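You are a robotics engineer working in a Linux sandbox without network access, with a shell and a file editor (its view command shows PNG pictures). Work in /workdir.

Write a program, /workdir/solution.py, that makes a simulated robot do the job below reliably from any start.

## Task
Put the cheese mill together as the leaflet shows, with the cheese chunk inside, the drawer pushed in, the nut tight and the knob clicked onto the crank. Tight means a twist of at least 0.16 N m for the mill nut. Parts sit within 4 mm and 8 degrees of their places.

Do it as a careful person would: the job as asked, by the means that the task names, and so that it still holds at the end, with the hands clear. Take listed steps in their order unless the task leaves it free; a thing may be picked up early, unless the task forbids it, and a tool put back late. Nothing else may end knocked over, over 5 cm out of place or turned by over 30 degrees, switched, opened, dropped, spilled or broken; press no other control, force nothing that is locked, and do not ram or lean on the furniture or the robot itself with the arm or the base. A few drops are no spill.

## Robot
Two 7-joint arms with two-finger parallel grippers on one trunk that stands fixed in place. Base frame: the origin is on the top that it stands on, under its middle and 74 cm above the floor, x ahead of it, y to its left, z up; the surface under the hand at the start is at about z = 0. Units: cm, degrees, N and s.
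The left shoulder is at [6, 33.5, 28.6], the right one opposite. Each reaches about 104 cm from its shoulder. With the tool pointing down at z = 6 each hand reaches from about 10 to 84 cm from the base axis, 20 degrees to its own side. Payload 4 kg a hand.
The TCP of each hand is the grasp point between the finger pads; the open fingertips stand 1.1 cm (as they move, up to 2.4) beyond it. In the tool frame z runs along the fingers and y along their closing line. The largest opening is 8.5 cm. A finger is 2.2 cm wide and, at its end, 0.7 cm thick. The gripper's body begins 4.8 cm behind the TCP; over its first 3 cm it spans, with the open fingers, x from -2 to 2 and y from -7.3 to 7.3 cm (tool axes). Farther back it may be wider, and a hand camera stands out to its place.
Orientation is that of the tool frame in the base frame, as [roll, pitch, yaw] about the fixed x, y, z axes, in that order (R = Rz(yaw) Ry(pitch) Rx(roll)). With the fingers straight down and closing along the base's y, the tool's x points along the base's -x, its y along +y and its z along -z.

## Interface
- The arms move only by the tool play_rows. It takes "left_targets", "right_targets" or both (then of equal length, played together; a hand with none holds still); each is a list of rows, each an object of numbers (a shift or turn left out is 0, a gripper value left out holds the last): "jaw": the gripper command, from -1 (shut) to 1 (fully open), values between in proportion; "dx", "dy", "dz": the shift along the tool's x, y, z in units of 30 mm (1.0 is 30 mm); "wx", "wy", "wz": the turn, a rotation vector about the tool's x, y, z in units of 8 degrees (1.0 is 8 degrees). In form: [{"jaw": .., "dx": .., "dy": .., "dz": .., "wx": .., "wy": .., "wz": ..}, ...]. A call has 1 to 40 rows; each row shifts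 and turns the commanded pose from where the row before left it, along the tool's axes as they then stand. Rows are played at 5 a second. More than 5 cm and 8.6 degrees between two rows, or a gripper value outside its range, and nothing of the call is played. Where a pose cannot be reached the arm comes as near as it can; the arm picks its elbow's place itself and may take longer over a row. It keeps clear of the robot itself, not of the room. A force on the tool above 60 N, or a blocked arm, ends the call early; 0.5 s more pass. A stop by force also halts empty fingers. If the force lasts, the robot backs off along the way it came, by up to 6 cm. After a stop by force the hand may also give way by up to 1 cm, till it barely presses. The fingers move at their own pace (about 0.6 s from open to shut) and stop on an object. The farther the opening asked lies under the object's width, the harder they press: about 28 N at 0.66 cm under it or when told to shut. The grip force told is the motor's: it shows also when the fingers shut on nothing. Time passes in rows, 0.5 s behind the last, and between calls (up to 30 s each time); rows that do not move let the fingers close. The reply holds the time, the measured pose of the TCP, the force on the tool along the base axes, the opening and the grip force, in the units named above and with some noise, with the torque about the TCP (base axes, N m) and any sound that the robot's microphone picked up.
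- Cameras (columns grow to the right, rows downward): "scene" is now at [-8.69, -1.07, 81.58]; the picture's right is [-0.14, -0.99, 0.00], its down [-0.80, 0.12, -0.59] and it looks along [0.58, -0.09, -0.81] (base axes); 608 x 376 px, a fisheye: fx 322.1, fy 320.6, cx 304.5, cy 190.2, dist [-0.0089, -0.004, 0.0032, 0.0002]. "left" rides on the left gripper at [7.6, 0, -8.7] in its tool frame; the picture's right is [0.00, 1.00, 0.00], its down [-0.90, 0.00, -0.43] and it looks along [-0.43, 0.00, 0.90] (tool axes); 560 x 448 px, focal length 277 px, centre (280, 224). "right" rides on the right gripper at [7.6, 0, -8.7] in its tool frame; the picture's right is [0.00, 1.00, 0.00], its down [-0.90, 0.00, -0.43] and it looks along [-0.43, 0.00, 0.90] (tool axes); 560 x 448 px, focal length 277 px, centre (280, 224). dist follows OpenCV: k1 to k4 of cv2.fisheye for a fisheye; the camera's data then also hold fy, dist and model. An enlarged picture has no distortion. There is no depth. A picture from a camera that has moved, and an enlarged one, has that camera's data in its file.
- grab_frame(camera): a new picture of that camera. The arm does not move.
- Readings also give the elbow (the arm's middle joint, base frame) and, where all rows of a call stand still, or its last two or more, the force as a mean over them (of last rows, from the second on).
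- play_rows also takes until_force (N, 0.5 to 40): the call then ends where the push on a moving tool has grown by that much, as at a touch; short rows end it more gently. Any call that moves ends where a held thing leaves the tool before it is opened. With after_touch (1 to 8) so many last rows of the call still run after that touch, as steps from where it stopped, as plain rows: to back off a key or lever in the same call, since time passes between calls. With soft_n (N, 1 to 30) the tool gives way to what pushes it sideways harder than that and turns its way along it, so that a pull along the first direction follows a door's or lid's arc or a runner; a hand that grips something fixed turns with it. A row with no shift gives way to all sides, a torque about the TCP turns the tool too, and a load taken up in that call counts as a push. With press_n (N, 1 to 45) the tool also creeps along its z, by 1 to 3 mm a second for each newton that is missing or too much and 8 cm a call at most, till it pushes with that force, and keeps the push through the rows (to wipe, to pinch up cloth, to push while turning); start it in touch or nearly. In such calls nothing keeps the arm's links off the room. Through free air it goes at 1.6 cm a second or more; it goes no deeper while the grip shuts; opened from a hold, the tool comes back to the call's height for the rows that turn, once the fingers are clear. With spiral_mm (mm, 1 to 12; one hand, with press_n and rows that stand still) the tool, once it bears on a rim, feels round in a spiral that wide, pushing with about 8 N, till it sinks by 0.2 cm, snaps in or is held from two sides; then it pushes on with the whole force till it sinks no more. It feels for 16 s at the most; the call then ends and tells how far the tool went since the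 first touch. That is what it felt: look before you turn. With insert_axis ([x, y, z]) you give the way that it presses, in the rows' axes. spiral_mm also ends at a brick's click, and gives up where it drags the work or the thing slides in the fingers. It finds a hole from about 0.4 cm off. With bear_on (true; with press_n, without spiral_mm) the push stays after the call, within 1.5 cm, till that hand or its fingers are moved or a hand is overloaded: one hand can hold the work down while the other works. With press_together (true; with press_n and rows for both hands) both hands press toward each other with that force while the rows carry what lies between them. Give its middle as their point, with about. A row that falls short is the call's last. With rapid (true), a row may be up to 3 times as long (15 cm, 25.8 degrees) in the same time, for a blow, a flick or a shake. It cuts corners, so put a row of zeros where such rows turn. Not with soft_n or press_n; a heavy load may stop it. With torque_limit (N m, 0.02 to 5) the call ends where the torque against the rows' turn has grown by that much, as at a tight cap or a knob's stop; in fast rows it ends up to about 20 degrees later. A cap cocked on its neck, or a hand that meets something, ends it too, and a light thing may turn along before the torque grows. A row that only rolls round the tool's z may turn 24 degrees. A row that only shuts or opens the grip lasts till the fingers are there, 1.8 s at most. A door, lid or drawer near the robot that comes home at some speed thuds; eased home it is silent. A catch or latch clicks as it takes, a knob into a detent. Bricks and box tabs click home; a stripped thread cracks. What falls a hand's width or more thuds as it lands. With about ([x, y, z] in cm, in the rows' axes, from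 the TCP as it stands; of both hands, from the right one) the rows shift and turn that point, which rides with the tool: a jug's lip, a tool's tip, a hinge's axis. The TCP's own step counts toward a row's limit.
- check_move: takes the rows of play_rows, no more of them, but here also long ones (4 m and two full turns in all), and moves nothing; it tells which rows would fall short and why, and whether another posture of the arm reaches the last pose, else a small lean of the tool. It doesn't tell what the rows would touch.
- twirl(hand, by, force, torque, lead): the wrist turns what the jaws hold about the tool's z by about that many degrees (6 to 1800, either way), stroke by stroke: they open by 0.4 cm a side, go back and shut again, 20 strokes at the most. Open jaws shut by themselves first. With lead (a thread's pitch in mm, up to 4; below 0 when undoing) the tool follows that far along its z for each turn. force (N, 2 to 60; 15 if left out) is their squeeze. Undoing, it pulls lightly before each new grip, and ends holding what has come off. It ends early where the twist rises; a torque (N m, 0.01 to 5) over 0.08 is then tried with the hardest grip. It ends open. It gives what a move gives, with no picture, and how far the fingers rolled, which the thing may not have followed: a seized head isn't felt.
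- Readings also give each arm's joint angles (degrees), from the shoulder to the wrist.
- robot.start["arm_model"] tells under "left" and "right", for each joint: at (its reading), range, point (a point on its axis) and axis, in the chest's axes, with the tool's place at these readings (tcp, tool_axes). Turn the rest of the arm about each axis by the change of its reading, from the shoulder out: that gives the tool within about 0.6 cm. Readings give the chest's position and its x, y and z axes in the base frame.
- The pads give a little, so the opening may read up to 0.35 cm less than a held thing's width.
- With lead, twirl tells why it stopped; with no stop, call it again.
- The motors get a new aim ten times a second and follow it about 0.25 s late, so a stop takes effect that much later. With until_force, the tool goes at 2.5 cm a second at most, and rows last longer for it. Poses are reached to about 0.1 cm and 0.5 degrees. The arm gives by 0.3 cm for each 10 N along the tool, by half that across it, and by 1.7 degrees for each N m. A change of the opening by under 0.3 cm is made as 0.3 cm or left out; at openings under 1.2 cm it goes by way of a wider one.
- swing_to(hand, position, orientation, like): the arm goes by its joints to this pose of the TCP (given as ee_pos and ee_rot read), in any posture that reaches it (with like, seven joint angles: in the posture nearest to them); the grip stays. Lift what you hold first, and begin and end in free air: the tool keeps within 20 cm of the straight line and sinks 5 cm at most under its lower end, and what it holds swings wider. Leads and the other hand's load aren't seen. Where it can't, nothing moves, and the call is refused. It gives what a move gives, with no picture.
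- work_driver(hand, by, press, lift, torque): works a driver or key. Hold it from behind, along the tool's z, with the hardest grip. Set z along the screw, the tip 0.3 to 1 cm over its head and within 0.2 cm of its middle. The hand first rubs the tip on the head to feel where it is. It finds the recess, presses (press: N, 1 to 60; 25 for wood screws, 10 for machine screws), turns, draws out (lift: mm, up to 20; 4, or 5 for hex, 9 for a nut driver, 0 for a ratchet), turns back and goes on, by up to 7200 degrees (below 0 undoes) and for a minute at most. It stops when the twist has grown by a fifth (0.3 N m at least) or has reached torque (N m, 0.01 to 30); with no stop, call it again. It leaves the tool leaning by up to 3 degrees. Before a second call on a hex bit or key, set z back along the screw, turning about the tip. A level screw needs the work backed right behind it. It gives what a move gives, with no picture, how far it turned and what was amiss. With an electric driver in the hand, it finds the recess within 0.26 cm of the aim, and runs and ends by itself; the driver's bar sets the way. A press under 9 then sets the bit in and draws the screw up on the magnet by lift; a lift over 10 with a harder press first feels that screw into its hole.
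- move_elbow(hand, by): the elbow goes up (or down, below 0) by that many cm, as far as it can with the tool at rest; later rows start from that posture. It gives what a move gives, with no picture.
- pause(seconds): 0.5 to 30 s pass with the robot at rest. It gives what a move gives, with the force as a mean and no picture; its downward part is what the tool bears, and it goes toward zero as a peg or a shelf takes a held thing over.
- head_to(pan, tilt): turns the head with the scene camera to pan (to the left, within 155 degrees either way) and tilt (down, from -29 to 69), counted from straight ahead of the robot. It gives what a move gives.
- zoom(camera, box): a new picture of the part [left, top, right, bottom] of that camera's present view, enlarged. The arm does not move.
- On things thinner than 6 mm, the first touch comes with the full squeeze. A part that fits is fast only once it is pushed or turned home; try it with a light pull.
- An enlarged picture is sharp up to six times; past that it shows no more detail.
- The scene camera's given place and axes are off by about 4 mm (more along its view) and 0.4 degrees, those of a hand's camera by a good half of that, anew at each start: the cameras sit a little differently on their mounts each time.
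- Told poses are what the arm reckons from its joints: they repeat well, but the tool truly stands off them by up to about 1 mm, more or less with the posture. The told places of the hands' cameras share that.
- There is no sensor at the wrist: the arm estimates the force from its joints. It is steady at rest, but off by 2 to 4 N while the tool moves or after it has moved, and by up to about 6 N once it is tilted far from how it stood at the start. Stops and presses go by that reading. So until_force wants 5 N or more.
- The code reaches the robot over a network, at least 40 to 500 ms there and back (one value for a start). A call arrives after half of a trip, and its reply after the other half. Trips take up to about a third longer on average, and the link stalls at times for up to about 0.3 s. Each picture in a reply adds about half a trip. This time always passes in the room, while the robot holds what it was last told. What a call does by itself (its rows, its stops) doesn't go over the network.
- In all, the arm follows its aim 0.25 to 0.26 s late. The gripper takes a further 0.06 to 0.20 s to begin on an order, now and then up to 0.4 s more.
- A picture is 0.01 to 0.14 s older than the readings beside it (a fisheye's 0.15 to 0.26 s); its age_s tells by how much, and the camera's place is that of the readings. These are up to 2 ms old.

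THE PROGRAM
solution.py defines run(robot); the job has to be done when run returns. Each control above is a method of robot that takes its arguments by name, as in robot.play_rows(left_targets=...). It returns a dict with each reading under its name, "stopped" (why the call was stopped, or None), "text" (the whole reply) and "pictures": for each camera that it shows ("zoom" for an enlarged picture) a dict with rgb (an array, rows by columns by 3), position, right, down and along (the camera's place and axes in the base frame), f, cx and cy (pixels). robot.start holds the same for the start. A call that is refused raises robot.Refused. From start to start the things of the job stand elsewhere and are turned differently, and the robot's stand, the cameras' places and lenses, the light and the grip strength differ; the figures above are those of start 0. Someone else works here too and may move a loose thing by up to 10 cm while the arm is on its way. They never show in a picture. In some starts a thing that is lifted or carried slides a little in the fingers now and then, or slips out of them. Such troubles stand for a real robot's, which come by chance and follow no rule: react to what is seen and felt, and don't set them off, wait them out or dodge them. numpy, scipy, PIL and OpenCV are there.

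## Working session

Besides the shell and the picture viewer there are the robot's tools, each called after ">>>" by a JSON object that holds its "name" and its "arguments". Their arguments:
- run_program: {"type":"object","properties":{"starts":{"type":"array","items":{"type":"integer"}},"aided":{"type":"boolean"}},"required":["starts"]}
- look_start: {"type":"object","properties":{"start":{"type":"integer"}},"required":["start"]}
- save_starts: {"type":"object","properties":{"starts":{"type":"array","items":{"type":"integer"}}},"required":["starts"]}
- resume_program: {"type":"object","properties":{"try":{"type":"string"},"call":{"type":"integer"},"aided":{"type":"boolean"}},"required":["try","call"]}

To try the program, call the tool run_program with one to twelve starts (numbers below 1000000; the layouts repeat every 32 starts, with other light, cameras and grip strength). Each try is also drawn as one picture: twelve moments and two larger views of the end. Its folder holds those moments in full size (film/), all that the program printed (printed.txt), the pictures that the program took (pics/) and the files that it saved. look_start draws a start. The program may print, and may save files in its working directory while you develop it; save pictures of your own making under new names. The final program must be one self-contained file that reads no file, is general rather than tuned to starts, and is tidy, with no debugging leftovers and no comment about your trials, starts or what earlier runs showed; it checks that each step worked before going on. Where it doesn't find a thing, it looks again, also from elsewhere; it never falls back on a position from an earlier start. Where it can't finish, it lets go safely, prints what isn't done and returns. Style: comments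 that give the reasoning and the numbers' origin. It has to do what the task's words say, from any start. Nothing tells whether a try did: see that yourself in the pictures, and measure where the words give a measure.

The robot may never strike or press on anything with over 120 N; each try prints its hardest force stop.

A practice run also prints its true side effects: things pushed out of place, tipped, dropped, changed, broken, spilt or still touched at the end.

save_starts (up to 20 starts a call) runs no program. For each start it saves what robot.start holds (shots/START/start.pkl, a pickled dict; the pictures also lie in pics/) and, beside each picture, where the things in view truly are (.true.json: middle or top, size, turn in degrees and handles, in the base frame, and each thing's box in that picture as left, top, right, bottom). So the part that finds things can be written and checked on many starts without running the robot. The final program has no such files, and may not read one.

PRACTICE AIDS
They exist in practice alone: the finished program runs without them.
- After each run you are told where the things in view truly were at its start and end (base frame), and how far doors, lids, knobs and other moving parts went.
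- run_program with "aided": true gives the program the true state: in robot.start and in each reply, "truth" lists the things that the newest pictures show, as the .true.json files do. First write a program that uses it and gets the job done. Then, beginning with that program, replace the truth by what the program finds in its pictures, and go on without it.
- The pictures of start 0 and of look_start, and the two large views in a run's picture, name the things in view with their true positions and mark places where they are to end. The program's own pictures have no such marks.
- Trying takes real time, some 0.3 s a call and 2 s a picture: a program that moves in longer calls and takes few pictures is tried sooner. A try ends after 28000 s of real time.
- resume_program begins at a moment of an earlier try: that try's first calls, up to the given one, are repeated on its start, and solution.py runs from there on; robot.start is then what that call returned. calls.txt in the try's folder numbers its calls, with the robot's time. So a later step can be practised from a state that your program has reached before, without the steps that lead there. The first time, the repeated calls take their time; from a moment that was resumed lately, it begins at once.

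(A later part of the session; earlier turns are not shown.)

```bash
cd /workdir; cat w/src/i_job.py
```

```text
# ------------------------------------------------------------------------------ moving parts

# The room that the drawer and the fingers need in front of the slot, in the mill's frame.
LANE = Shape(block(4, 17, -6, 6, 0, 8))
DRAG = 7        # how far a part is drawn out of a spot where no grasp reaches it: half the hand's span


def fit_held(view, name, T, pads):
    """Fit a held part that was last known at T. Between flat pads it can slide along them and
    swing about the closing line, and the cheese can turn on its pointed ends; the fit allows
    for that only where the picture asks for it."""
    shape = SHAPES[name]
    still = refine([view], shape, T, looseness(T, level=0.1, height=0.05, tip=0.5, turn=3), 0.25)
    starts = [T] + search(view, shape, raised(T, -0.5), 1.2, range(-24, 25, 6), frame=pads)
    slid = [refine([view], shape, U, looseness(U, 0.5, 0.1, 1.5, 6, pads[:3, :3]), 0.25) for U in starts]
    if name == 'cheese':
        slid += [refine([view], shape, U, looseness(U, level=0.3, height=0.1, tip=1.5, turn=5), 0.25)
                 for U in search(view, shape, T, 0.5, range(-20, 21, 5))]
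    # A shift along the line of sight changes the picture little, so far slides have to fit better.
    best = max(slid, key=lambda f: f.support - 0.05 * gap_between(f.pose, T)[0])
    return best if best.support > still.support + 0.07 + 0.05 * gap_between(best.pose, T)[0] else still


def uprights(name, T):
    """The poses in which a part that lies at T may be let go so as to end upright. Near the table
    the hand can tip by only 120 degrees and roll by 50, so a flat part that lies on its back, or
    the crank on its edge, is only brought well past its balance."""
    if name == 'crank' and 60 < lean(T) < 120:
        return [raised(resting(name, 4, roll * np.sign(T[2, 1])), drop) for drop in (0, 0.4, 0.8) for roll in (45, 55)]
    if name in ('disc', 'lid', 'crank') and lean(T) > 60:
        return [resting(name, tip) for tip in (45, -45, 55, -55, 65, -65)]
    return [resting(name)]


class Mover(Workplace):
    """Takes parts up, carries them and puts them down."""

    def seat_goals(self, name):
        """The poses in which the part may leave the hand at the mill."""
        seat = self.scene.seat(name) @ pose((DRAWER_PUSH * (name == 'drawer'), 0, 0))
        return [seat @ pose(yaw=spin) for spin in range(0, 360, PERIOD.get(name, 15))]

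    def free_spots(self, name, near, away=None):
        """Places round the mill where a part can stand, the best first; if asked, well `away` from a point."""
        scene, mill = self.scene, self.scene.poses['mill']
        spots = apply(mill, [(x, y, 0) for radius in (17, 22, 27, 33) for x, y in ring(radius, 20)])
        columns = spots[:, None] + [(0, 0, z) for z in (1, 8, 16, 24)]
        room = np.min([shape.distance(T, columns).min(1) for shape, T in scene.things(but=[name])]
                      + [scene.table.margin(spots)], 0)
        if 'drawer' not in scene.seated:
            room = np.minimum(room, LANE.distance(mill, spots) + 2)
        if away is not None:
            room[np.linalg.norm(spots - away, axis=1) < 20] = 0
        cost = (np.linalg.norm(spots - mill[:3, 3], axis=1) / 10 + np.linalg.norm(spots - near, axis=1) / 20
                - room.clip(None, 10))
        return [spots[i] for i in np.argsort(cost) if room[i] > SHAPES[name].radius + 3][:10]

    def plan_to_seat(self, name, T):
        picks = lean(T) < 20 and self.planner.picks(name, GRIPS[name][0], T)
        return picks and self.planner.transfer(T, picks, self.seat_goals(name), True)

    def plan_to_table(self, name, T, rest, spots, onward=None):
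        """A plan that takes a part from T into a rest on one of the spots, or None. `onward`
        tells from which poses its way goes on."""
        planner, step = self.planner, 45 if period_of(name, rest) == 360 else 15
        places = [[pose(spot, yaw) @ rest for yaw in range(0, 360, step)] for spot in spots]
        # A round part that lies flat can be tipped about any of its diameters.
        spins = range(0, 360, 30) if period_of(name, rest) == 360 and not period_of(name, T) else (0,)

        def transfer(picks, goals):
            return planner.transfer(T, picks, [goal @ pose(yaw=spin) for goal in goals for spin in spins], False)

        for picks in filter(None, (planner.picks(name, grip, T) for grip in GRIPS[name])):
            for goals in places:
                if onward and transfer(picks, goals):
                    if period_of(name, settled(name, rest)) == 360:
                        goals[:] = [goal for goal in goals if onward(name, settled(name, goal))]
                    elif not onward(name, settled(name, goals[0])):
                        goals.clear()
                plan = transfer(picks, goals)
                if plan:
                    return plan
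        return None

    def plan_upright(self, name, T, spots=None):
        """A plan that sets a part up on one of the spots, or where it lies, ready for its seat."""
        spots = spots or [middle_of(name, T) * [1, 1, 0]]
        return first(self.plan_to_table(name, T, rest, spots, self.plan_to_seat) for rest in uprights(name, T))

    def plan_aside(self, name, away=None):
        T = self.scene.poses[name]
        return self.plan_to_table(name, T, rests_like(name, T)[0], self.free_spots(name, T[:3, 3], away))

    def plan_for(self, name):
        """The next leg of a part's way: to its seat; or else upright onto the table; or else turned
        so that it can be set up; or else just into the open."""
        T = self.scene.poses[name]
        spots, rests = self.free_spots(name, T[:3, 3]), rests_like(name, T)
        rests = [rest for rest in rests if 20 < lean(rest) < lean(T) - 40] + rests[:int(lean(T) > 20)]
        return (self.plan_to_seat(name, T) or self.plan_upright(name, T, spots)
                or first(self.plan_to_table(name, T, rest, spots[:4], self.plan_upright) for rest in rests)
                or self.plan_aside(name))

    def take(self, plan):
        """Look at the part, grip it and lift it. False if it lies otherwise than planned."""
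        scene, hand, grasp = self.scene, plan.hand, plan.grasp
        name, grip = grasp.name, grasp.grip
        planned = scene.poses[name]
        hand.jaw(grip.opening)
        self.travel(hand, plan.posture)
        self.watch(hand)
        if gap_between(planned, scene.poses[name])[0] > 4:
            return False
        fit = self.inspect(hand, name, max(1, SHAPES[name].radius / 3), roughly=True)
        if not bears_out(name, fit, scene.poses[name]):
            self.search_for(name)
            return False
        scene.poses[name] = spun_like(name, fit.pose, planned)
        path = grasp.path(scene.poses[name])
        if (gap_between(planned, scene.poses[name])[1] > 20
                or not self.planner.can_follow(hand, path, grip.opening, **grasp.checks(scene.poses[name]))):
            return False

        # A last look from just above it, where a camera's error of angle counts least.
        hand.go(path[0])
        hand.go(path[5])
        fit = self.inspect(hand, name, 0.5)
        if bears_out(name, fit, scene.poses[name]) and gap_between(fit.pose, scene.poses[name])[0] < 0.6:
            scene.poses[name], path = fit.pose, grasp.path(fit.pose)
            hand.go(path[6])
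            if not hand.line(path[-1], 0.4, until_force=TOUCH + 2)['stopped']:
                hand.settle(path[-1], within=0.06)
                hand.jaw(0)
                if abs(hand.opening - grip.width + 0.1) < 0.4:
                    # The fingers push the part to their middle.
                    in_hand = inv(hand.pose) @ scene.poses.pop(name)
                    hand.in_hand = moved(in_hand, [0, -apply(in_hand, grip.point)[1], 0])
                    hand.holds, hand.grip = name, grip
                    scene.handled.add(name)
                else:
                    hand.jaw(grip.opening)
            hand.go(path[5], 1)
        hand.go(path[0])
        return hand.holds is not None

    def carry(self, hand, goals, to_seat):
        """Bring the held part over the goal that is best reached; gives that goal. If the part has
        slid or swung so that the fingers would meet the table first, the goal is raised."""
        name = hand.holds
        for rise in (0,) if to_seat else (0, 0.5, 1, 2):
            paths = [self.planner.delivery(name, raised(goal, rise) @ inv(hand.in_hand), to_seat) for goal in goals]
            choice = self.planner.reach(paths, hand.grip.opening, [hand])
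            if choice:
                self.travel(hand, choice[2])
                return choice[1][-1] @ hand.in_hand
        raise Trouble(f'the {name} cannot be brought there as it is held')

    def see_load(self, hand):
        """Measure how the part sits between the fingers. Where the picture leaves that open, the
        last measure stands: the opening tells that it is there, and all that follows is guarded."""
        name, T = hand.holds, hand.pose @ hand.in_hand
        view = hand.look(middle_of(name, T) - [0, 0, 0.3], SHAPES[name].radius + 0.8)
        view.blockers += self.scene.things(but=['head'])
        fit = fit_held(view, name, T, hand.pose @ pose((0, 0, tip_at(hand.opening) - BITE), roll=90))
        if bears_out(name, fit, T):
            hand.in_hand = inv(hand.pose) @ spun_like(name, fit.pose, T)

    def let_go(self, hand, T):
        name, hand.holds = hand.holds, None
        hand.jaw(hand.grip.opening)
        self.scene.poses[name] = T

    def touch_down(self, hand, E, step=0.2):
        """Lower the hand to E. The last 3 mm are not guarded, because after a stop by force the
        hand gives way by as much, and the part would then fall when let go."""
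        if not hand.line(raised(E, 0.2), step, until_force=TOUCH)['stopped']:
            hand.line(raised(E, -0.1), 0.1)

    def set_down(self, hand, goals):
        goal = self.carry(hand, goals, to_seat=False)
        self.see_load(hand)
        hand.go(raised(goal @ inv(hand.in_hand), 1.5))
        self.see_load(hand)
        E = goal @ inv(hand.in_hand)
        self.touch_down(hand, E)
        self.let_go(hand, settled(hand.holds, goal))
        hand.go(E @ pose((0, 0, -3)), 0.6)
        hand.go(raised(E, HOVER))

    def plan_drag(self, name):
        """A way for shut fingertips to come down on a part's middle and draw it toward the open:
        (hand, path, posture), or None."""
        scene, T = self.scene, self.scene.poses[name]
        middle, points = middle_of(name, T), apply(T, SHAPES[name].points)
        top = np.r_[middle[:2], points[np.linalg.norm((points - middle)[:, :2], axis=1) < 1.2, 2].max(initial=0)]
        if top[2] == 0 or lowest(name, T) > APRON + 0.5:
            return None
        paths, costs = [], []
        for way in np.c_[ring(DRAG, 12), np.zeros(12)]:
            balls = np.c_[points, np.zeros(len(points))] + np.linspace([0, 0, 0.5, 0], [*way[:2], 0.5, 0], 4)[:, None]
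            room = scene.clearance(balls, skip=[name])
            if room.min() < min(room[0], 0) - 0.3 or scene.table.margin(middle + way) < DRAG:
                continue
            for heading, tilt in itertools.product(range(0, 360, 30), (0, 20, 35, 50)):
                # It is the lower corner of the tilted fingertips (2.2 wide) that touches.
                start = tool(top, heading, tilt) @ pose((1.1 * (tilt > 0), 0, -tip_at(0)))
                paths.append(path_through(moved(start, way + [0, 0, 0.2]), -way, [0, 0, HOVER] - way))
                costs.append(np.linalg.norm(middle + way - scene.poses['mill'][:3, 3]) / 10 - room[-1] / 2 + tilt / 50)
        return self.planner.reach(paths, 0, self.hands, costs, skip=[name])

    def drag(self, name, hand, path, posture):
        """The fingertips grip better than the table, so a light press takes the part along."""
        hand.jaw(0)
        self.travel(hand, posture)
        hand.go(raised(path[5], 1.5))
        hand.line(raised(path[5], -0.8), 0.15, until_force=TOUCH)
        self.scene.handled.add(name)
        way = (path[-1] - path[5])[:3, 3]
        hand.press_down(hand.rows_to(moved(hand.pose, way), 0.3), TOUCH)
        hand.go(raised(hand.pose, 2), 0.3)
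        hand.go(raised(path[-1], HOVER))
        self.scene.poses[name] = moved(self.scene.poses[name], way)

    def back_off(self, hand):
        """After a trouble: lift the hand clear of everything and put what it holds on the table."""
        for _ in range(10):
            clear = hand.pose[2, 3] > HOVER and self.scene.clearance(placed(hand.balls(), hand.pose[None]))[0] > 1.5
            if clear or hand.line(raised(hand.pose, 2.5), 0.6, until_force=2 * TOUCH)['stopped']:
                break
        if hand.holds:
            name, T = hand.holds, hand.pose @ hand.in_hand
            rest = rests_like(name, T)[0]
            spots = self.free_spots(name, T[:3, 3])
            self.set_down(hand, [pose(spot, yaw) @ rest for spot in spots for yaw in range(0, 360, 45)])


# ---------------------------------------------------------------------------------- the job

SPINDLE = Shape(turned((0.39, SPINDLE_TOP - 3), (0.39, SPINDLE_TOP - 0.15), (0.3, SPINDLE_TOP)))
HEXAGON = Shape(Solid(ring(0.866, 6, 30), [(1, 0), (1, 1)]), black=True)       # the plate's, above the lid
# The heights in the mill's frame at which a part's underside has to be lined up with something:
# the spindle's top, the disc's hub, the cheese and the ring, the hexagon's top, the pin's top.
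GATES = {'disc': [SPINDLE_TOP], 'cheese': [7.4], 'barrel': [9.35, 6.8], 'plate': [SPINDLE_TOP],
         'lid': [15.95], 'crank': [15.95], 'nut': [SPINDLE_TOP], 'knob': [14.95 + PIN_TOP]}
# A part that rests on something beside its seat is at least 6 mm too high (the lid on the barrel's rim).
NEAR_SEAT = 0.45
IN_SLOT = 0.9       # the drawer only has to get past the slot's bevel, as it is pushed from there
THREAD = 0.8        # the nut slides down to this height above its seat before the thread takes
PITCH = 1.25        # mm; the thread is M8
TIGHT = 0.3         # N m; 0.16 is asked for, and the wrist's reading is off by up to 0.1


class Job(Mover):

    def see_seat(self, hand):
        """The held part's seat, from the thing that guides it, in the camera that sees the part."""
        scene, name = self.scene, hand.holds
        if name == 'knob':
            guide, shape, point, radius, turn = 'crank', SHAPES['crank'], (PIN_AT - 1, 0, 1), 3, 3
        elif name == 'drawer':
            guide, shape, point, radius, turn = 'mill', MILL, (7.5, 0, APRON), 8, 0.3
        else:
            guide, shape, point, radius, turn = 'mill', SPINDLE, (0, 0, SPINDLE_TOP - 0.5), 1.5, 0.1
        T = scene.poses[guide]
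        others = scene.things(but=(guide, 'head')) + [(SHAPES[name], hand.pose @ hand.in_hand)]
        view = hand.look(apply(T, point), radius)
        fit = locate([view], shape, T, 0.4, others=others, turn=turn)
        if name == 'knob' and fit.support < SURE:
            raise Trouble("the crank's pin is not where it was")
        seat = fit.pose @ inv(T) @ scene.seat(name) if fit.support > SURE else scene.seat(name)
        if name == 'crank':
            # The plate turns freely, and the crank's hole has only 5 degrees of play on it.
            loose, others = looseness(seat, level=0.05, height=0.1, turn=5), others + [(shape, fit.pose)]
            fit = likeliest(refine([view], HEXAGON, seat @ pose(yaw=yaw), loose, 0.15, others)
                            for yaw in range(-30, 30, 10))
            if fit.support > SURE + 0.2:
                return spun_like('plate', seat @ pose(yaw=bearing((inv(seat) @ fit.pose)[:, 0])), seat)
        return seat

    def slide_in(self, hand, E):
        """Lay the drawer on the base plate before the slot and slide it in. It has under 2 mm of
        headroom, so its height is felt rather than seen. At each side it has 1 mm, as much as the
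        arm sticks and slips, so where a corner catches it is tried again a little to either side."""
        out, sideways = self.scene.poses['mill'][:3, :2].T
        mouth = moved(E, out * (DRAWER_SLIDE - 0.6))
        hand.go(raised(mouth, 0.5), 0.5)
        hand.press_down([{}] * 8, TOUCH)
        lift = [0, 0, (hand.pose - E)[2, 3] + 0.1]
        for shift in (0, 0.12, -0.12):
            hand.settle(moved(mouth, lift + shift * sideways), apply(hand.in_hand, (-4, 0, 0)), 0.06)
            hand.line(moved(E, lift + shift * sideways), 0.2, until_force=2 * TOUCH)
            if gap_between(hand.pose, E)[0] < IN_SLOT:
                return

    def lower_in(self, hand, E, seat):
        """Lower the held part, lining it up above each gate; where it bears on a rim, feel for the hole."""
        name = hand.holds
        for gate in GATES[name]:
            above = raised(E, gate + 0.3 - seat[2, 3])
            if hand.line(above, 0.4, until_force=TOUCH)['stopped']:
                return
            hand.settle(above, hand.in_hand[:3, 3])
        self.touch_down(hand, E)
        if name not in ('cheese', 'barrel') and hand.pose[2, 3] > E[2, 3] + NEAR_SEAT:
            hand.press_down([{}] * 5, 8, spiral_mm=3)       # the robot feels for a hole with 8 N
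            if hand.pose[2, 3] < E[2, 3] + 0.7 * (gate - seat[2, 3]):
                hand.line(raised(E, 0.2), 0.2, until_force=TOUCH)

    def insert(self, hand):
        """Put the held part into its seat, measuring both anew for each try."""
        scene, name = self.scene, hand.holds
        goal = self.carry(hand, self.seat_goals(name), to_seat=True)
        spin = inv(scene.seat(name)) @ goal @ pose((0, 0, THREAD * (name == 'nut')))
        hand.sound = ''
        for _ in range(4):
            path = self.planner.delivery(name, goal @ inv(hand.in_hand), True)
            if name == 'drawer':
                # The slot takes it from 1 degree nose up to 4 degrees nose down; aim between these.
                hand.go(raised(path[5], 1.8))
                seat = self.see_seat(hand) @ spin @ pose(pitch=-1.5)
            else:
                hand.go(path[0])
                seat = self.see_seat(hand) @ spin
                hand.go(raised(seat @ inv(hand.in_hand), entry_rise(name)))
            self.see_load(hand)
            E = seat @ inv(hand.in_hand)
            if name == 'drawer':
                self.slide_in(hand, E)
            else:
                self.lower_in(hand, E, seat)
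            allowed = {'drawer': IN_SLOT, 'nut': 0.3}.get(name, NEAR_SEAT)
            # The cheese can turn between the fingers, and no seat lines it up.
            if gap_between(hand.pose, E)[0] > allowed or name == 'cheese':
                self.see_load(hand)
            left, turned_by = gap_between(hand.pose @ hand.in_hand, seat)
            if left < allowed and (turned_by < 4 or name != 'cheese'):
                break
            back = (path[5] - path[10])[:3, 3]
            hand.go(moved(hand.pose, back * (1 - left / np.linalg.norm(back))), 0.5)
        else:
            raise Trouble(f'the {name} stopped {left:.1f} cm short of its seat')
        if name == 'crank' and gap_between(seat, goal)[1] > 3:
            # Turn the plate with it, until it points as in the leaflet.
            hand.line(seat @ pose(yaw=bearing((inv(seat) @ goal)[:, 0])) @ inv(seat) @ hand.pose)
        self.let_go(hand, hand.pose @ hand.in_hand if name == 'drawer' else scene.seat(name))
        if name == 'nut':
            self.screw(hand)
        scene.seated.add(name)
        hand.go(raised(hand.pose, 2.5), 0.6)
        hand.go(raised(hand.pose, max(entry_rise(name), 6) - 2.5))

    def screw(self, hand):
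        """Twirl the nut until the twist rises. That takes six turns; if it comes much sooner,
        the nut is cocked, so it is undone and started anew."""
        turn = 0
        for _ in range(8):
            reply = hand.call('twirl', hand=hand.side, by=900, force=15, torque=TIGHT, lead=PITCH)
            turn += reply['fingers rolled']
            if 'rose to the torque' in reply['text']:
                if turn > 1200:
                    return
                hand.call('twirl', hand=hand.side, by=-turn - 180, force=30, lead=-PITCH)
                turn = 0
        raise Lost('the nut turns without getting tight')

    def aim_crank(self):
        """The nut may take the crank along. Turn that back by its arm, 60 degrees at a time, until
        it points as in the leaflet, within half of what the task allows."""
        scene, grip = self.scene, GRIPS['crank'][1]
        seat = scene.seat('crank')
        for _ in range(6):
            off = self.see_crank()
            if off is None:
                return
            T = scene.poses['crank'] = seat @ pose(yaw=off)
            if abs(off) < 4:
                return
            arc = [T @ pose(yaw=yaw) for yaw in np.linspace(0, -np.clip(off, -60, 60), 6)[1:]]
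            grasps = [Grasp('crank', grip, line, tilt, 0) for line in grip.lines for tilt in (0, 10, 20, -10, -20)]
            paths = [np.concatenate([grasp.path(T), [grasp.pose(U) for U in arc]]) for grasp in grasps]
            choice = self.planner.reach(paths, grip.opening, self.hands, skip=['crank'])
            if choice is None:
                print('No hand can reach to turn the crank back; going on.')
                return
            hand, path, posture = choice
            hand.jaw(grip.opening)
            self.travel(hand, posture)
            hand.go(path[6])
            if not hand.line(path[10], 0.4, until_force=TOUCH + 2)['stopped']:
                hand.jaw(grip.width - 0.2)
                for E in path[11:]:
                    if hand.line(E, 0.3, until_force=2 * TOUCH)['stopped']:
                        break
                hand.jaw(grip.opening)
            hand.go(raised(hand.pose, 2.5), 0.6)
            hand.go(raised(hand.pose, 5))

    def press_knob(self, hand):
        """Press on the knob's top with the shut fingertips, harder and harder, until it snaps."""
        top = self.scene.poses['knob'] @ pose((0, 0, SHAPES['knob'].corners[:, 2].max()))
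        T = tool(top[:3, 3], bearing(hand.pose[:, 0])) @ pose((0, 0, -tip_at(0)))
        hand.jaw(0)
        hand.go(raised(T, 0.8), 0.6)
        # The bare pin's top lies 1.8 lower.
        if not hand.line(raised(T, -1), 0.2, until_force=TOUCH)['stopped']:
            self.scene.poses.pop('knob')
            raise Trouble('the knob is not on its pin')
        for force in (15, 25, 35, 45, 45):
            if 'snap' not in hand.sound:
                hand.play([{}] * 10, press_n=force)
        hand.go(raised(T, 2), 0.6)
        hand.go(raised(T, 5))
        hand.jaw(WIDEST)
        if 'snap' not in hand.sound:
            raise Trouble('the knob did not click')

    def push_drawer(self):
        """Push the drawer home by its knob with the shut fingertips; where they stop tells how far it went."""
        scene = self.scene
        home, inward = apply(scene.seat('drawer'), (5.97, 0, 1.72)), -scene.poses['mill'][:3, 0]
        back, paths = -inward * (DRAWER_PUSH + 2), []
        for heading, tilt in itertools.product(bearing(inward) + np.arange(0, 360, 90), (0, 20, 35, -20)):
            T = tool(home, heading, tilt) @ pose((0, 0, 0.8 - tip_at(0)))
            if abs(T[:3, 2] @ inward) > 0.01 or tilt == 0:
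                # The shut fingertips are 2.2 wide and, together, 1.4 thick.
                half = 1.1 * abs(T[:3, 0] @ inward) + 0.7 * abs(T[:3, 1] @ inward) + 0.8 * max(T[:3, 2] @ inward, 0)
                paths.append(path_through(moved(T, -half * inward), back, back + [0, 0, HOVER]))
        choice = self.planner.reach(paths, 0, self.hands, skip=['drawer'])
        if choice is None:
            raise Trouble('no hand can reach to push the drawer')
        hand, path, q = choice
        hand.jaw(0)
        self.travel(hand, q)
        hand.go(path[5])
        for force in (TOUCH + 5, 25, 40):
            hand.line(moved(path[-1], 1.5 * inward), 0.2, until_force=force)
            left = (path[-1] - hand.pose)[:3, 3] @ inward
            if left < 0.3:
                break
        hand.go(path[5])
        hand.go(path[0])
        hand.jaw(WIDEST)
        if abs(left) > 0.6:
            raise Trouble(f'the drawer stands {left:.1f} cm out')
        scene.poses['drawer'] = scene.seat('drawer')
        return hand

    def confirm(self, hand, name):
        """Whether a part that was felt to go home is seen there, too. If not, it counts as loose
        again; only a drawer that stands out is left in its slot, to be pushed once more."""
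        scene, T = self.scene, self.see_at_mill(name, hand)
        if T is None and self.search_for(name):
            T = scene.poses[name]
        elif T is None:
            print(f'The {name} was felt to go home and is seen nowhere else; going on.')
            T = scene.seat(name)
        home = is_home(name, T, scene.seat(name))
        scene.poses[name] = scene.seat(name) if home else T
        if not home and (name != 'drawer' or gap_between(T, scene.seat(name))[0] > DRAWER_PUSH + 1):
            scene.seated.discard(name)
        return home

    def make_room(self, name, cleared):
        """No grasp reaches a part. Move a neighbour away that is not yet `cleared`, first one that
        alone is in the way; or else draw the part into the open, or else keep less far from
        what is fixed; then look again."""
        scene, at = self.scene, middle_of(name, self.scene.poses[name])
        gaps = {other: np.linalg.norm(scene.poses[other][:3, 3] - at)
                for other in scene.loose() if other not in cleared}

        def blocks(other):
            T = scene.poses.pop(other)
            plan, scene.poses[other] = self.plan_for(name), T
            return plan is not None

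        near = [other for other in sorted(gaps, key=gaps.get) if gaps[other] < 25]
        for other in itertools.chain(filter(blocks, near), (other for other in near if gaps[other] < 15)):
            if self.plan_aside(other, at):
                cleared.add(other)
                self.move(other, at)
                return
        way = self.plan_drag(name)
        if way:
            self.drag(name, *way)
        else:
            scene.margins.update(LEAST_MARGINS)
        self.search_for(name)

    def move(self, name, away=None):
        """Take a part to its seat, or only `away` from a point; gives the hand that did it."""
        scene, hand, last, cleared, misses = self.scene, None, None, {name}, 0
        for _ in range(16):
            try:
                if hand:
                    self.back_off(hand)
                if name in scene.seated:
                    return hand
                if name not in scene.poses and not self.search_for(name, last) and not self.search_for(name):
                    break
                plan = self.plan_for(name) if away is None else self.plan_aside(name, away)
                if plan is None:
                    self.make_room(name, cleared)
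                    continue
                if name == 'knob' and not plan.stands:
                    self.aim_crank()
                hand = plan.hand
                if not self.take(plan):
                    # After two misses it is in doubt how the part lies, or that it is the part at all.
                    misses += 1
                    if misses % 2 == 0:
                        self.search_for(name)
                    continue
                if not plan.stands:
                    self.insert(hand)
                    return hand
                self.set_down(hand, plan.stands)
                if away is not None:
                    return hand
                if lean(plan.stands[0]) > 20:
                    self.search_for(name)
            except Trouble as trouble:
                print(f'Trying again: {trouble}.')
                if isinstance(trouble, Lost):
                    scene.poses.pop(name, None)
                    last = hand.pose @ hand.in_hand
        else:
            raise Trouble(f'the {name} could not be brought to its place')
        raise Trouble(f'the {name} could not be found')

    def fit(self, name):
        scene = self.scene
        if name == 'drawer':
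            for other in scene.loose():
                points = apply(scene.poses[other], SHAPES[other].points)
                if other != name and LANE.distance(scene.poses['mill'], points).min() < 0:
                    self.move(other, away=apply(scene.poses['mill'], (8, 0, 0)))
        for _ in range(3):
            hand = self.move(name)
            try:
                if name == 'drawer':
                    hand = self.push_drawer()
                if name == 'knob':
                    self.press_knob(hand)
                if self.confirm(hand, name):
                    return
            except Trouble as trouble:
                print(f'Trying again: {trouble}.')
                for hand in self.hands:
                    self.back_off(hand)
                scene.seated.discard('knob')
        raise Trouble(f'the {name} does not stay in its place')

    def withdraw(self):
        """Put down what is still held and fold the arms away."""
        for hand, step in itertools.product(self.hands, (self.back_off, self.park)):
            try:
                step(hand)
            except (Trouble, self.robot.Refused) as trouble:
                print(f'While clearing away: {trouble}.')


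def run(robot):
    job, done = Job(robot), []
    try:
        job.survey()
        for name in ORDER:
            job.fit(name)
            done.append(name)
        print('The mill is put together.')
    except (Trouble, robot.Refused) as trouble:
        print(f'Stopped: {trouble}. Not done: {", ".join(ORDER[len(done):])}.')
    finally:
        job.withdraw()
```

```bash
cd /workdir; cat w/src/c_view.py; sed -n 1,224p w/src/b_shapes.py
```

```text
# ------------------------------------------------------------------------ pictures and fits

class View:
    """A picture without distortion, with its camera's pose."""

    def __init__(self, picture, correction=np.eye(4), blockers=()):
        self.rgb = np.asarray(picture['rgb'])[..., :3]
        axes = np.array([picture[k] for k in ('right', 'down', 'along')], float)
        self.axes = axes @ correction[:3, :3].T
        self.eye = apply(correction, picture['position'])
        self.f, self.centre = picture['f'], np.array([picture['cx'], picture['cy']]) - 0.5
        self.size = np.array(self.rgb.shape[1::-1])
        self.blockers = list(blockers)
        self._slopes = {}

    def project(self, points):
        q = (np.asarray(points, float) - self.eye) @ self.axes.T
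        return self.centre + self.f * q[..., :2] / np.maximum(q[..., 2:], 0.1)

    def rays(self, pixels):
        uv = (np.asarray(pixels, float) - self.centre) / self.f
        return np.concatenate([uv, np.ones_like(uv[..., :1])], -1) @ self.axes

    def on_level(self, pixels, z):
        d = self.rays(pixels)
        return self.eye + d * (z - self.eye[2]) / np.minimum(d[..., 2:], -1e-3)

    def scale(self, point):
        """Pixels per cm at a point."""
        return self.f / max((point - self.eye) @ self.axes[2], 1.0)

    def inside(self, pixels, border=3):
        return ((pixels > border) & (pixels < self.size - 1 - border)).all(-1)

    def slopes(self, blur):
        """Gradient pictures along u and v, in grey levels of step height.

        The channels are brightness and two colour differences. The latter count double,
        because shadows and plank joints, which are not the parts' edges, lack them."""
        blur = 2 ** (round(2 * np.log2(max(blur, 1))) / 2)
        if blur not in self._slopes:
            mix = np.array([[0.33, 0.33, 0.33], [1, -1, 0], [0.4, 0.4, -0.8]], np.float32)
            smooth = cv2.GaussianBlur(self.rgb.astype(np.float32) @ mix.T, (0, 0), blur)
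            self._slopes[blur] = [g * np.float32(2.5 * blur) for g in np.gradient(smooth, axis=(1, 0))]
        return self._slopes[blur]

    def edge_strength(self, pixels, normals, blur):
        """How much more the colour changes across than along the expected edges (rows x samples)."""
        u, v = (np.ascontiguousarray(pixels[..., k], np.float32) for k in (0, 1))
        gu, gv = (cv2.remap(g, u, v, cv2.INTER_CUBIC) for g in self.slopes(blur))
        nu, nv = normals[..., :1], normals[..., 1:]
        return np.linalg.norm(gu * nu + gv * nv, axis=-1) - np.linalg.norm(gv * nu - gu * nv, axis=-1)

    def normals(self, points, tangents):
        t = self.project(points + 0.01 * tangents) - self.project(points)
        return unit(t)[..., ::-1] * [-1, 1], np.linalg.norm(t, axis=-1) * 100

    def silhouette(self, shape, T, corner=(0, 0), size=None):
        """Mask of the pixels that the shape covers, in a window of the picture."""
        mask = np.zeros(tuple(self.size[::-1] if size is None else size[::-1]), np.uint8)
        for solid in shape.solids:
            points = apply(T, solid.corners)
            points = points[(points - self.eye) @ self.axes[2] > 1]
            if len(points) > 2:
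                uv = np.round(16 * (self.project(points) - corner)).astype(np.int32)
                cv2.fillConvexPoly(mask, cv2.convexHull(uv), 1, shift=4)
        return mask


@dataclass
class Fit:
    pose: np.ndarray
    support: float      # share of the outline that has a picture's edge on it
    seen: float         # share of the outline that nothing hides
    length: float       # of the outline that is seen, in pixels
    info: np.ndarray    # inverse covariance of the pose's twist, from the picture alone


def likeliest(fits):
    """An outline speaks for its pose as far as it lies on edges more often than by chance (a quarter)."""
    return max(fits, key=lambda f: (f.support - 0.25) * f.length, default=None)


def seen_edges(view, shape, T, others):
    i = shape.edges(T, view.eye, view.blockers + list(others))
    return i[view.inside(view.project(apply(T, shape.points[i])))]


def search(view, shape, T, reach, turns=(0,), others=(), keep=3, frame=None):
    """The shifts (within `reach`) and turns of T that put most of its outline on edges. They lie
    in the x-y plane of `frame`, which is level through the shape's middle if left out."""
    middle = apply(T, shape.middle)
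    frame = pose(middle) if frame is None else frame
    scale = view.scale(middle)
    step = max(reach / 8, 1.2 / scale)
    grid = np.arange(-np.ceil(reach / step), np.ceil(reach / step) + 1) * step
    shifts = np.array([(x, y, 0) for x in grid for y in grid]) @ frame[:3, :3].T
    found = []
    for turn in turns:
        U = frame @ pose(yaw=turn) @ inv(frame) @ T
        i = seen_edges(view, shape, U, others)
        if len(i) < 10:
            continue
        i = i[::1 + len(i) // 250]
        points = apply(U, shape.points[i])
        normals, stretch = view.normals(points, shape.tangents[i] @ U[:3, :3].T)
        strength = view.edge_strength(view.project(points + shifts[:, None]), normals, 0.6 * step * scale)
        weight = stretch * shape.lengths[i]
        score = (strength / (np.abs(strength) + 8)) @ weight / weight.sum()
        table = score.reshape(len(grid), -1).astype(np.float32)
        peaks = np.flatnonzero(table >= cv2.dilate(table, np.ones((3, 3))))
        found += [(score[k], moved(U, shifts[k])) for k in peaks[np.argsort(-score[peaks])[:keep]]]
    return [U for _, U in sorted(found, key=lambda f: -f[0])[:keep]] or [T]


def looseness(T, level=1.0, height=0.05, tip=0.1, turn=10.0, axes=np.eye(3)):
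    """Prior for a fit: how far (one sigma) T may shift and turn about the given axes."""
    R = np.kron(np.eye(2), axes.T @ T[:3, :3])
    sigma = np.r_[np.broadcast_to(level, 2), height, np.radians(np.r_[np.broadcast_to(tip, 2), turn])]
    return R.T @ np.diag(sigma ** -2.0) @ R


def refine(views, shape, T, prior, reach, others=(), anchor=None):
    """Slide the shape's edges onto the pictures' edges, looking `reach` cm to each side at first."""
    anchor = T if anchor is None else anchor
    info, support, seen = np.zeros((6, 6)), 0.0, 0.0
    for narrowing in (1, 0.6, 0.35, 0.2, 0.1):
        rows, matched, shown, whole = [], 0.0, 1e-9, 1e-9
        for view in views:
            i = seen_edges(view, shape, T, others)
            if len(i) < 10:
                continue
            points = apply(T, shape.points[i])
            scale = view.scale(points.mean(0))
            span = max(reach * narrowing * scale, 2.5)
            uv = view.project(points)
            normals, stretch = view.normals(points, shape.tangents[i] @ T[:3, :3].T)
            steps = np.linspace(-span, span, 21)
            strength = view.edge_strength(uv[:, None] + steps[:, None] * normals[:, None],
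                                          normals[:, None], span / 4)
            peak = (strength[:, 1:-1] >= strength[:, :-2]) & (strength[:, 1:-1] >= strength[:, 2:])
            merit = np.sqrt(strength[:, 1:-1].clip(0)) * peak * np.exp(-(steps[1:-1] / span) ** 2)
            k = merit.argmax(1) + 1
            a, b, c = (strength[np.arange(len(k)), k + d] for d in (-1, 0, 1))
            offset = steps[k] + (span / 20 * (a - c) / np.minimum(a - 2 * b + c, -1e-6)).clip(-1, 1)
            # Grain makes edges of about 3 grey levels; real ones count in full from about 10.
            trust = np.clip((b - 2) / 8, 0, 1) * (merit.max(1) > 0)
            pixels = stretch * shape.lengths[i]
            rows.append((view, i, uv + offset[:, None] * normals, normals,
                         trust * np.minimum(pixels / 6, 1), max(span / 4, 0.7)))
            near = np.abs(offset) < max(1.2, 0.03 * scale)
            matched += pixels @ (near * np.clip((b - 2) / 3, 0, 1) * (merit.max(1) > 0))
            shown += pixels.sum()
            whole += pixels.sum() * len(shape.edges(T, view.eye)) / len(i)
        support, seen = matched / shown, shown / whole
        for _ in range(3):
            info, pull = np.zeros((6, 6)), np.zeros(6)
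            for view, i, target, normals, weight, tolerance in rows:
                points = apply(T, shape.points[i])
                uv = view.project(points)
                miss = ((target - uv) * normals).sum(1)
                depth = (points - view.eye) @ view.axes[2]
                slope = (view.f * normals @ view.axes[:2]
                         - ((uv - view.centre) * normals).sum(1)[:, None] * view.axes[2]) / depth[:, None]
                slope = slope @ T[:3, :3]
                J = np.c_[slope, np.cross(shape.points[i], slope)]
                # The errors of neighbouring samples go together, so ten count as one.
                w = weight / (tolerance ** 2 + miss ** 2) / 10
                info += J.T @ (J * w[:, None])
                pull += J.T @ (w * miss)
            T = twisted(T, np.linalg.solve(info + prior, pull + prior @ twist_between(T, anchor)))
    return Fit(T, support, seen, shown, info)


def locate(views, shape, T, reach, turns=(0,), others=(), **loose):
    """The best fit of a shape that lies within `reach` of T."""
    starts = search(views[0], shape, T, reach, turns, others)
    fits = [refine(views, shape, U, looseness(U, **loose), min(reach / 2, 0.3), others) for U in starts]
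    best = likeliest(fits)
    if best.support < 0.8:
        # Where two edges run close together, a fit can come to rest between them.
        starts = [moved(best.pose, (x, y, 0)) for x, y in ring(0.15, 6)]
        fits += [refine(views, shape, U, looseness(U, **loose), 0.15, others) for U in starts]
    return likeliest(fits)


# ----------------------------------------------------------------------------------- shapes

class Solid:
    """A convex piece: an outline (anticlockwise), scaled and stacked by (scale, z) pairs.

    It keeps its edges as sample points with the normals of the two faces that meet there.
    `holes` are outlines drawn on its end faces. A solid that is not `opaque` hides nothing."""

    def __init__(self, outline, stack, holes=(), at=np.eye(4), opaque=True, glass=False):
        outline = np.asarray(outline, float)
        rings = np.array([np.c_[outline * s, np.full(len(outline), z)] for s, z in stack])
        self.at, self.opaque, self.round = at, opaque and not glass, len(outline) > 12
        self.low, self.high = rings.min((0, 1)), rings.max((0, 1))
        self.bore = np.abs(holes[0]).max() if holes else -np.inf
        after = np.roll(rings, -1, 1)
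        sides = unit(np.cross(after[:-1] - rings[:-1], rings[1:] - rings[:-1]))
        top = np.tile([0, 0, 1.0], (1, len(outline), 1))
        faces = np.concatenate([-top, sides, top])
        edges = [(rings, after, faces[:-1], faces[1:]),
                 (rings[:-1], rings[1:], np.roll(sides, 1, 1), sides)]
        for hole, end in itertools.product(holes, (0, -1)):
            a = np.c_[hole, np.full(len(hole), stack[end][1])]
            edges.append((a, np.roll(a, -1, 0), np.tile(faces[end, 0], (len(a), 1)), np.zeros_like(a)))
        a, b, n1, n2 = (np.vstack([e[k].reshape(-1, 3) for e in edges]) for k in range(4))
        length = np.linalg.norm(b - a, axis=1)
        spacing = np.clip(np.max(self.high - self.low) / 25, 0.1, 0.8)
        count = np.ceil(length / spacing).astype(int)
        i = np.repeat(np.arange(len(a)), count)
        share = np.concatenate([(np.arange(n) + 0.5) / n for n in count])
        R = at[:3, :3]
        self.points = apply(at, a[i] + share[:, None] * (b - a)[i])
        self.tangents, self.n1, self.n2 = unit(b - a)[i] @ R.T, n1[i] @ R.T, n2[i] @ R.T
        self.lengths = (length / count)[i]
        # Faces that meet at over 50 degrees show an edge; flatter ones only as an outline.
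        self.sharp = (self.n1 * self.n2).sum(1) < np.cos(np.radians(50))
        self.always = self.sharp & glass
        self.corners = apply(at, rings.reshape(-1, 3))
        few = slice(None, None, 2 if self.round else 1)
        self.normals = np.vstack([sides[:, few].reshape(-1, 3), faces[[0, -1], 0]]) @ R.T
        on_face = np.vstack([rings[:-1, few].reshape(-1, 3), rings[[0, -1], 0]])
        self.offsets = (self.normals * apply(at, on_face)).sum(1)

    def hides(self, points, eye, skin):
        """Which sight lines from the eye to the points pass more than `skin` deep through it."""
        outside = points @ self.normals.T - self.offsets + skin
        rate = (eye - points) @ self.normals.T
        t = -outside / np.where(np.abs(rate) < 1e-9, 1e-9, rate)
        return np.where(rate < 0, t, 0).max(1).clip(0) < np.where(rate < 0, 1, t).min(1).clip(None, 1)

    def distance(self, points):
        """Distance from its bounding tube or box, below 0 inside."""
        p = (points - self.at[:3, 3]) @ self.at[:3, :3]
        d = np.abs(p - (self.low + self.high) / 2) - (self.high - self.low) / 2
        if self.round:
            r = np.hypot(p[..., 0], p[..., 1])
            d = np.stack([np.maximum(r - self.high[0], self.bore - r), d[..., 2]], -1)
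        return np.linalg.norm(d.clip(0), axis=-1) + d.max(-1).clip(None, 0)


def turned(*profile, **options):
    return Solid(ring(1), profile, **options)


def oblong(x0, x1, y0, y1):
    return np.array([[x0, y0], [x1, y0], [x1, y1], [x0, y1]])


def bevelled(x, y, bevel):
    quarter = np.array([[x, y - bevel], [x - bevel, y]])
    return np.vstack([quarter, quarter[::-1] * [-1, 1], -quarter, quarter[::-1] * [1, -1]])


def block(x0, x1, y0, y1, z0, z1, **options):
    return Solid(oblong(x0, x1, y0, y1), [(1, z0), (1, z1)], **options)


class Shape:
    """A rigid thing made of convex solids."""

    def __init__(self, *solids, black=False):
        self.solids, self.black = solids, black
        for name in ('points', 'tangents', 'n1', 'n2', 'lengths', 'sharp', 'always', 'corners'):
            setattr(self, name, np.concatenate([getattr(s, name) for s in solids]))
        self.middle = (self.corners.min(0) + self.corners.max(0)) / 2
        self.radius = np.linalg.norm(self.corners - self.middle, axis=1).max()

    def hides(self, T, points, eye, skin=0.03):
        points, eye = apply(inv(T), points), apply(inv(T), eye)
        hidden = np.zeros(len(points), bool)
        for solid in self.solids:
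            if solid.opaque:
                hidden |= solid.hides(points, eye, skin)
        return hidden

    def edges(self, T, eye, others=()):
        """Indices of the edge samples that can be seen from the eye, past the other things."""
        sight = unit(apply(inv(T), eye) - self.points)
        front1, front2 = (sight * self.n1).sum(1) > 0, (sight * self.n2).sum(1) > 0
        i = np.flatnonzero((front1 != front2) | (self.sharp & front1) | self.always)
        i = i[~self.hides(T, apply(T, self.points[i]), eye)]
        if self.black and lean(T) > 45:
            # Only level faces gleam. Without them, an edge with the thing on both sides does not show.
            beside, behind = 0.15 * unit(np.cross(sight[i], self.tangents[i])), self.points[i] - 10 * sight[i]
            i = i[~(self.hides(T, apply(T, behind + beside), eye) & self.hides(T, apply(T, behind - beside), eye))]
        for shape, U in others:
            i = i[~shape.hides(U, apply(T, self.points[i]), eye, skin=0.0)]
        return i

    def distance(self, T, points):
        local = (points - T[:3, 3]) @ T[:3, :3]
        return np.min([s.distance(local) for s in self.solids], 0)


# The mill's frame: the origin on the table under the spindle, x out of the drawer's slot.
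APRON, DECK, SPINDLE_TOP = 1.0, 5.8, 17.35
MILL = Shape(
    block(-5.98, 9.38, -6.9, 6.9, 0, APRON),
    block(-4.68, 4.68, -4.68, 4.68, APRON, DECK),
    turned((4.39, DECK), (4.39, 6.8), holes=[ring(3.95)], opaque=False),
    turned((0.39, 5.5), (0.39, SPINDLE_TOP - 0.15), (0.3, SPINDLE_TOP)))

# The leaflet's frame: the origin under the middle of its lower edge, x the way it faces.
LEAFLET = Shape(block(-0.2, 0, -21, 21, 0, 30.5, at=pose(pitch=-30.2)), block(-19.3, 0, -21, 21, 0, 0.2))

# The head's post with its foot and bracket, and an arm's foot, in the base frame.
POST = Shape(turned((4.9, 0), (4.9, 8.5)), block(-7, 6.9, -2.7, 2.7, 8.5, 10.5),
             turned((1.8, 0), (1.8, 52), at=pose((-0.4, 0, 10), pitch=-14.3)))
ARM_FOOT = Shape(turned((5, 0), (5, 35)))
HEAD = Shape(turned((9, 60), (9, 92), at=pose((-11, 0, 0))))

CHEESE_OUTLINE = [(-0.92, -0.9), (0, -2.05), (0.5, -1.42), (0.8, -0.73), (0.92, 0),
                  (0.8, 0.73), (0.5, 1.42), (0, 2.05), (-0.92, 0.9)]

# Each part's frame: the origin in the middle of its underside as it sits in the mill, z up;
# x toward the drawer's knob, the cheese's rind, a flat of the hexagon, the crank's pin.
PIN_AT, PIN_TOP, CRANK_ARM_TOP = 7.15, 1.9, 0.6
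SHAPES = {
    'drawer': Shape(Solid(bevelled(3.93, 2.88, 0.2), [(0.96, 0), (1, 0.14), (1, 3.22), (0.96, 3.36)]),
                    block(-3.66, 3.66, -2.61, 2.61, 3.06, 3.36, opaque=False),      # the rim's inner edge
                    turned((0.49, 3.9), (0.49, 4.7), at=pose((0, 0, 1.72), pitch=90)),
                    turned((0.49, 4.7), (0.87, 5), (0.87, 5.82), (0.72, 5.97), at=pose((0, 0, 1.72), pitch=90))),
    'disc': Shape(turned((3.7, 0), (3.7, 0.15), holes=[ring(0.45)]),
                  turned((0.8, 0.15), (0.8, 1.6), holes=[ring(0.45)])),
    'cheese': Shape(Solid(CHEESE_OUTLINE, [(1, 0), (1, 3.4)])),
    'barrel': Shape(turned((3.7, 0), (3.7, 7), holes=[ring(3.3)], glass=True)),
    'plate': Shape(turned((3.15, 0), (3.15, 0.4), holes=[ring(0.45)]),
                   Solid(ring(0.866, 6, 30), [(1, 0.4), (1, 6.6)], holes=[ring(0.45)]), black=True),
    'lid': Shape(turned((3.2, 0), (3.2, 0.6)), turned((3.76, 0.6), (3.76, 1.2)),
                 turned((2.39, 1.2), (2.39, 2.6), holes=[ring(0.95)])),
    'crank': Shape(turned((1.44, 0), (1.44, 1.03), holes=[ring(0.9, 6, 30)]),
                   Solid([(1.25, -0.65), (7.45, -0.65), (7.85, -0.4), (8, 0), (7.85, 0.4), (7.45, 0.65),
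                          (1.25, 0.65)], [(1, 0), (1, CRANK_ARM_TOP)]),
                   turned((0.27, CRANK_ARM_TOP), (0.27, PIN_TOP - 0.08), (0.21, PIN_TOP),
                          at=pose((PIN_AT, 0, 0)))),
    'nut': Shape(turned((0.82, 0), (0.9, 0.08), (0.9, 0.4), holes=[ring(0.5)]),
                 turned((1.32, 0.4), (1.36, 0.52), (1.36, 1.28), (1.32, 1.4), holes=[ring(0.43)])),
    'knob': Shape(turned((0.81, 0), (0.89, 0.1), (0.89, 1.36), holes=[ring(0.38)]),
                  turned((0.89, 1.36), (1.13, 1.66), (1.24, 1.8), (1.24, 2.62), (1.11, 2.9), (0.61, 3.1))),
}
ORDER = list(SHAPES)

# Where the parts sit in the mill's frame: each height is the sum of the parts under it. The
# leaflet draws the cheese and the crank to the right of the drawer.
SEATS = {
    'drawer': pose((0.55, 0, APRON)), 'disc': pose((0, 0, DECK)), 'cheese': pose((0, 2, 5.95), 90),
    'barrel': pose((0, 0, 5.95)), 'plate': pose((0, 0, 9.35), 90), 'lid': pose((0, 0, 12.35)),
    'crank': pose((0, 0, 14.95), 90), 'nut': pose((0, 0, 16.1)),
    'knob': pose((0, PIN_AT, 14.95 + CRANK_ARM_TOP)),
}
# The turn about its z after which a part looks the same; 0 for a round one.
PERIOD = {'drawer': 360, 'cheese': 360, 'crank': 360, 'plate': 60}
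REVERSIBLE = ('cheese', 'barrel')       # the same either end up


def spun_like(name, T, reference):
    """T turned toward the reference, as far as that leaves the part the same."""
    if name in REVERSIBLE and T[:3, 2] @ reference[:3, 2] < 0:
        T = T @ pose((0, 0, 2 * SHAPES[name].middle[2]), roll=180)
    off = bearing((inv(T) @ reference)[:, 0])
    return T @ pose(yaw=off - wrap(off, PERIOD[name]) if name in PERIOD else off)


def middle_of(name, T):
    return apply(T, SHAPES[name].middle)


def lowest(name, T):
    return apply(T, SHAPES[name].corners)[:, 2].min()


def resting(name, pitch=0.0, roll=0.0, spin=0.0):
    """The part's pose on the table, so spun about its own z and tipped, with its middle over the origin."""
    T = pose(pitch=pitch, roll=roll) @ pose(yaw=spin)
    x, y, _ = middle_of(name, T)
    return moved(T, [-x, -y, -lowest(name, T)])


# The ways in which a part can lie after a fall, upright first. The odd angles are those at which
# two of its edges touch the table.
RESTS = {name: [resting(name, *angles) for angles in [(), *fallen]] for name, fallen in {
    'drawer': [(0, 90), (0, -90), (180,), (-90,)], 'disc': [(153.4,), (180,)], 'cheese': [(90,), (-90,)],
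    'barrel': [(90,)], 'plate': [(111.2, 0, 30)], 'lid': [(180,), (90,)],
    'crank': [(186,), (6, 90), (6, -90)], 'nut': [(90,), (180,)], 'knob': [(93,), (75,), (180,)]}.items()}


def period_of(name, T):
    """The turn about the vertical after which a part that lies at T looks the same."""
    return PERIOD.get(name, 0) if not 15 < lean(T) < 165 else 360


def rests_like(name, T):
    """The part's rests, the one that is tipped most like T first."""
    return sorted(RESTS[name], key=lambda R: -R[2, :3] @ T[2, :3])


def settled(name, T, rest=None):
    """The part's pose when it has fallen from T into a rest. Left to itself it takes the nearest
    one, or rights itself from up to 70 degrees."""
    if rest is None:
        rest = RESTS[name][0] if lean(T) < 70 else rests_like(name, T)[0]
    turn = T[:3, :3] @ rest[:3, :3].T
    return pose((*middle_of(name, T)[:2], 0), bearing([turn[0, 0] + turn[1, 1], turn[1, 0] - turn[0, 1]])) @ rest
```

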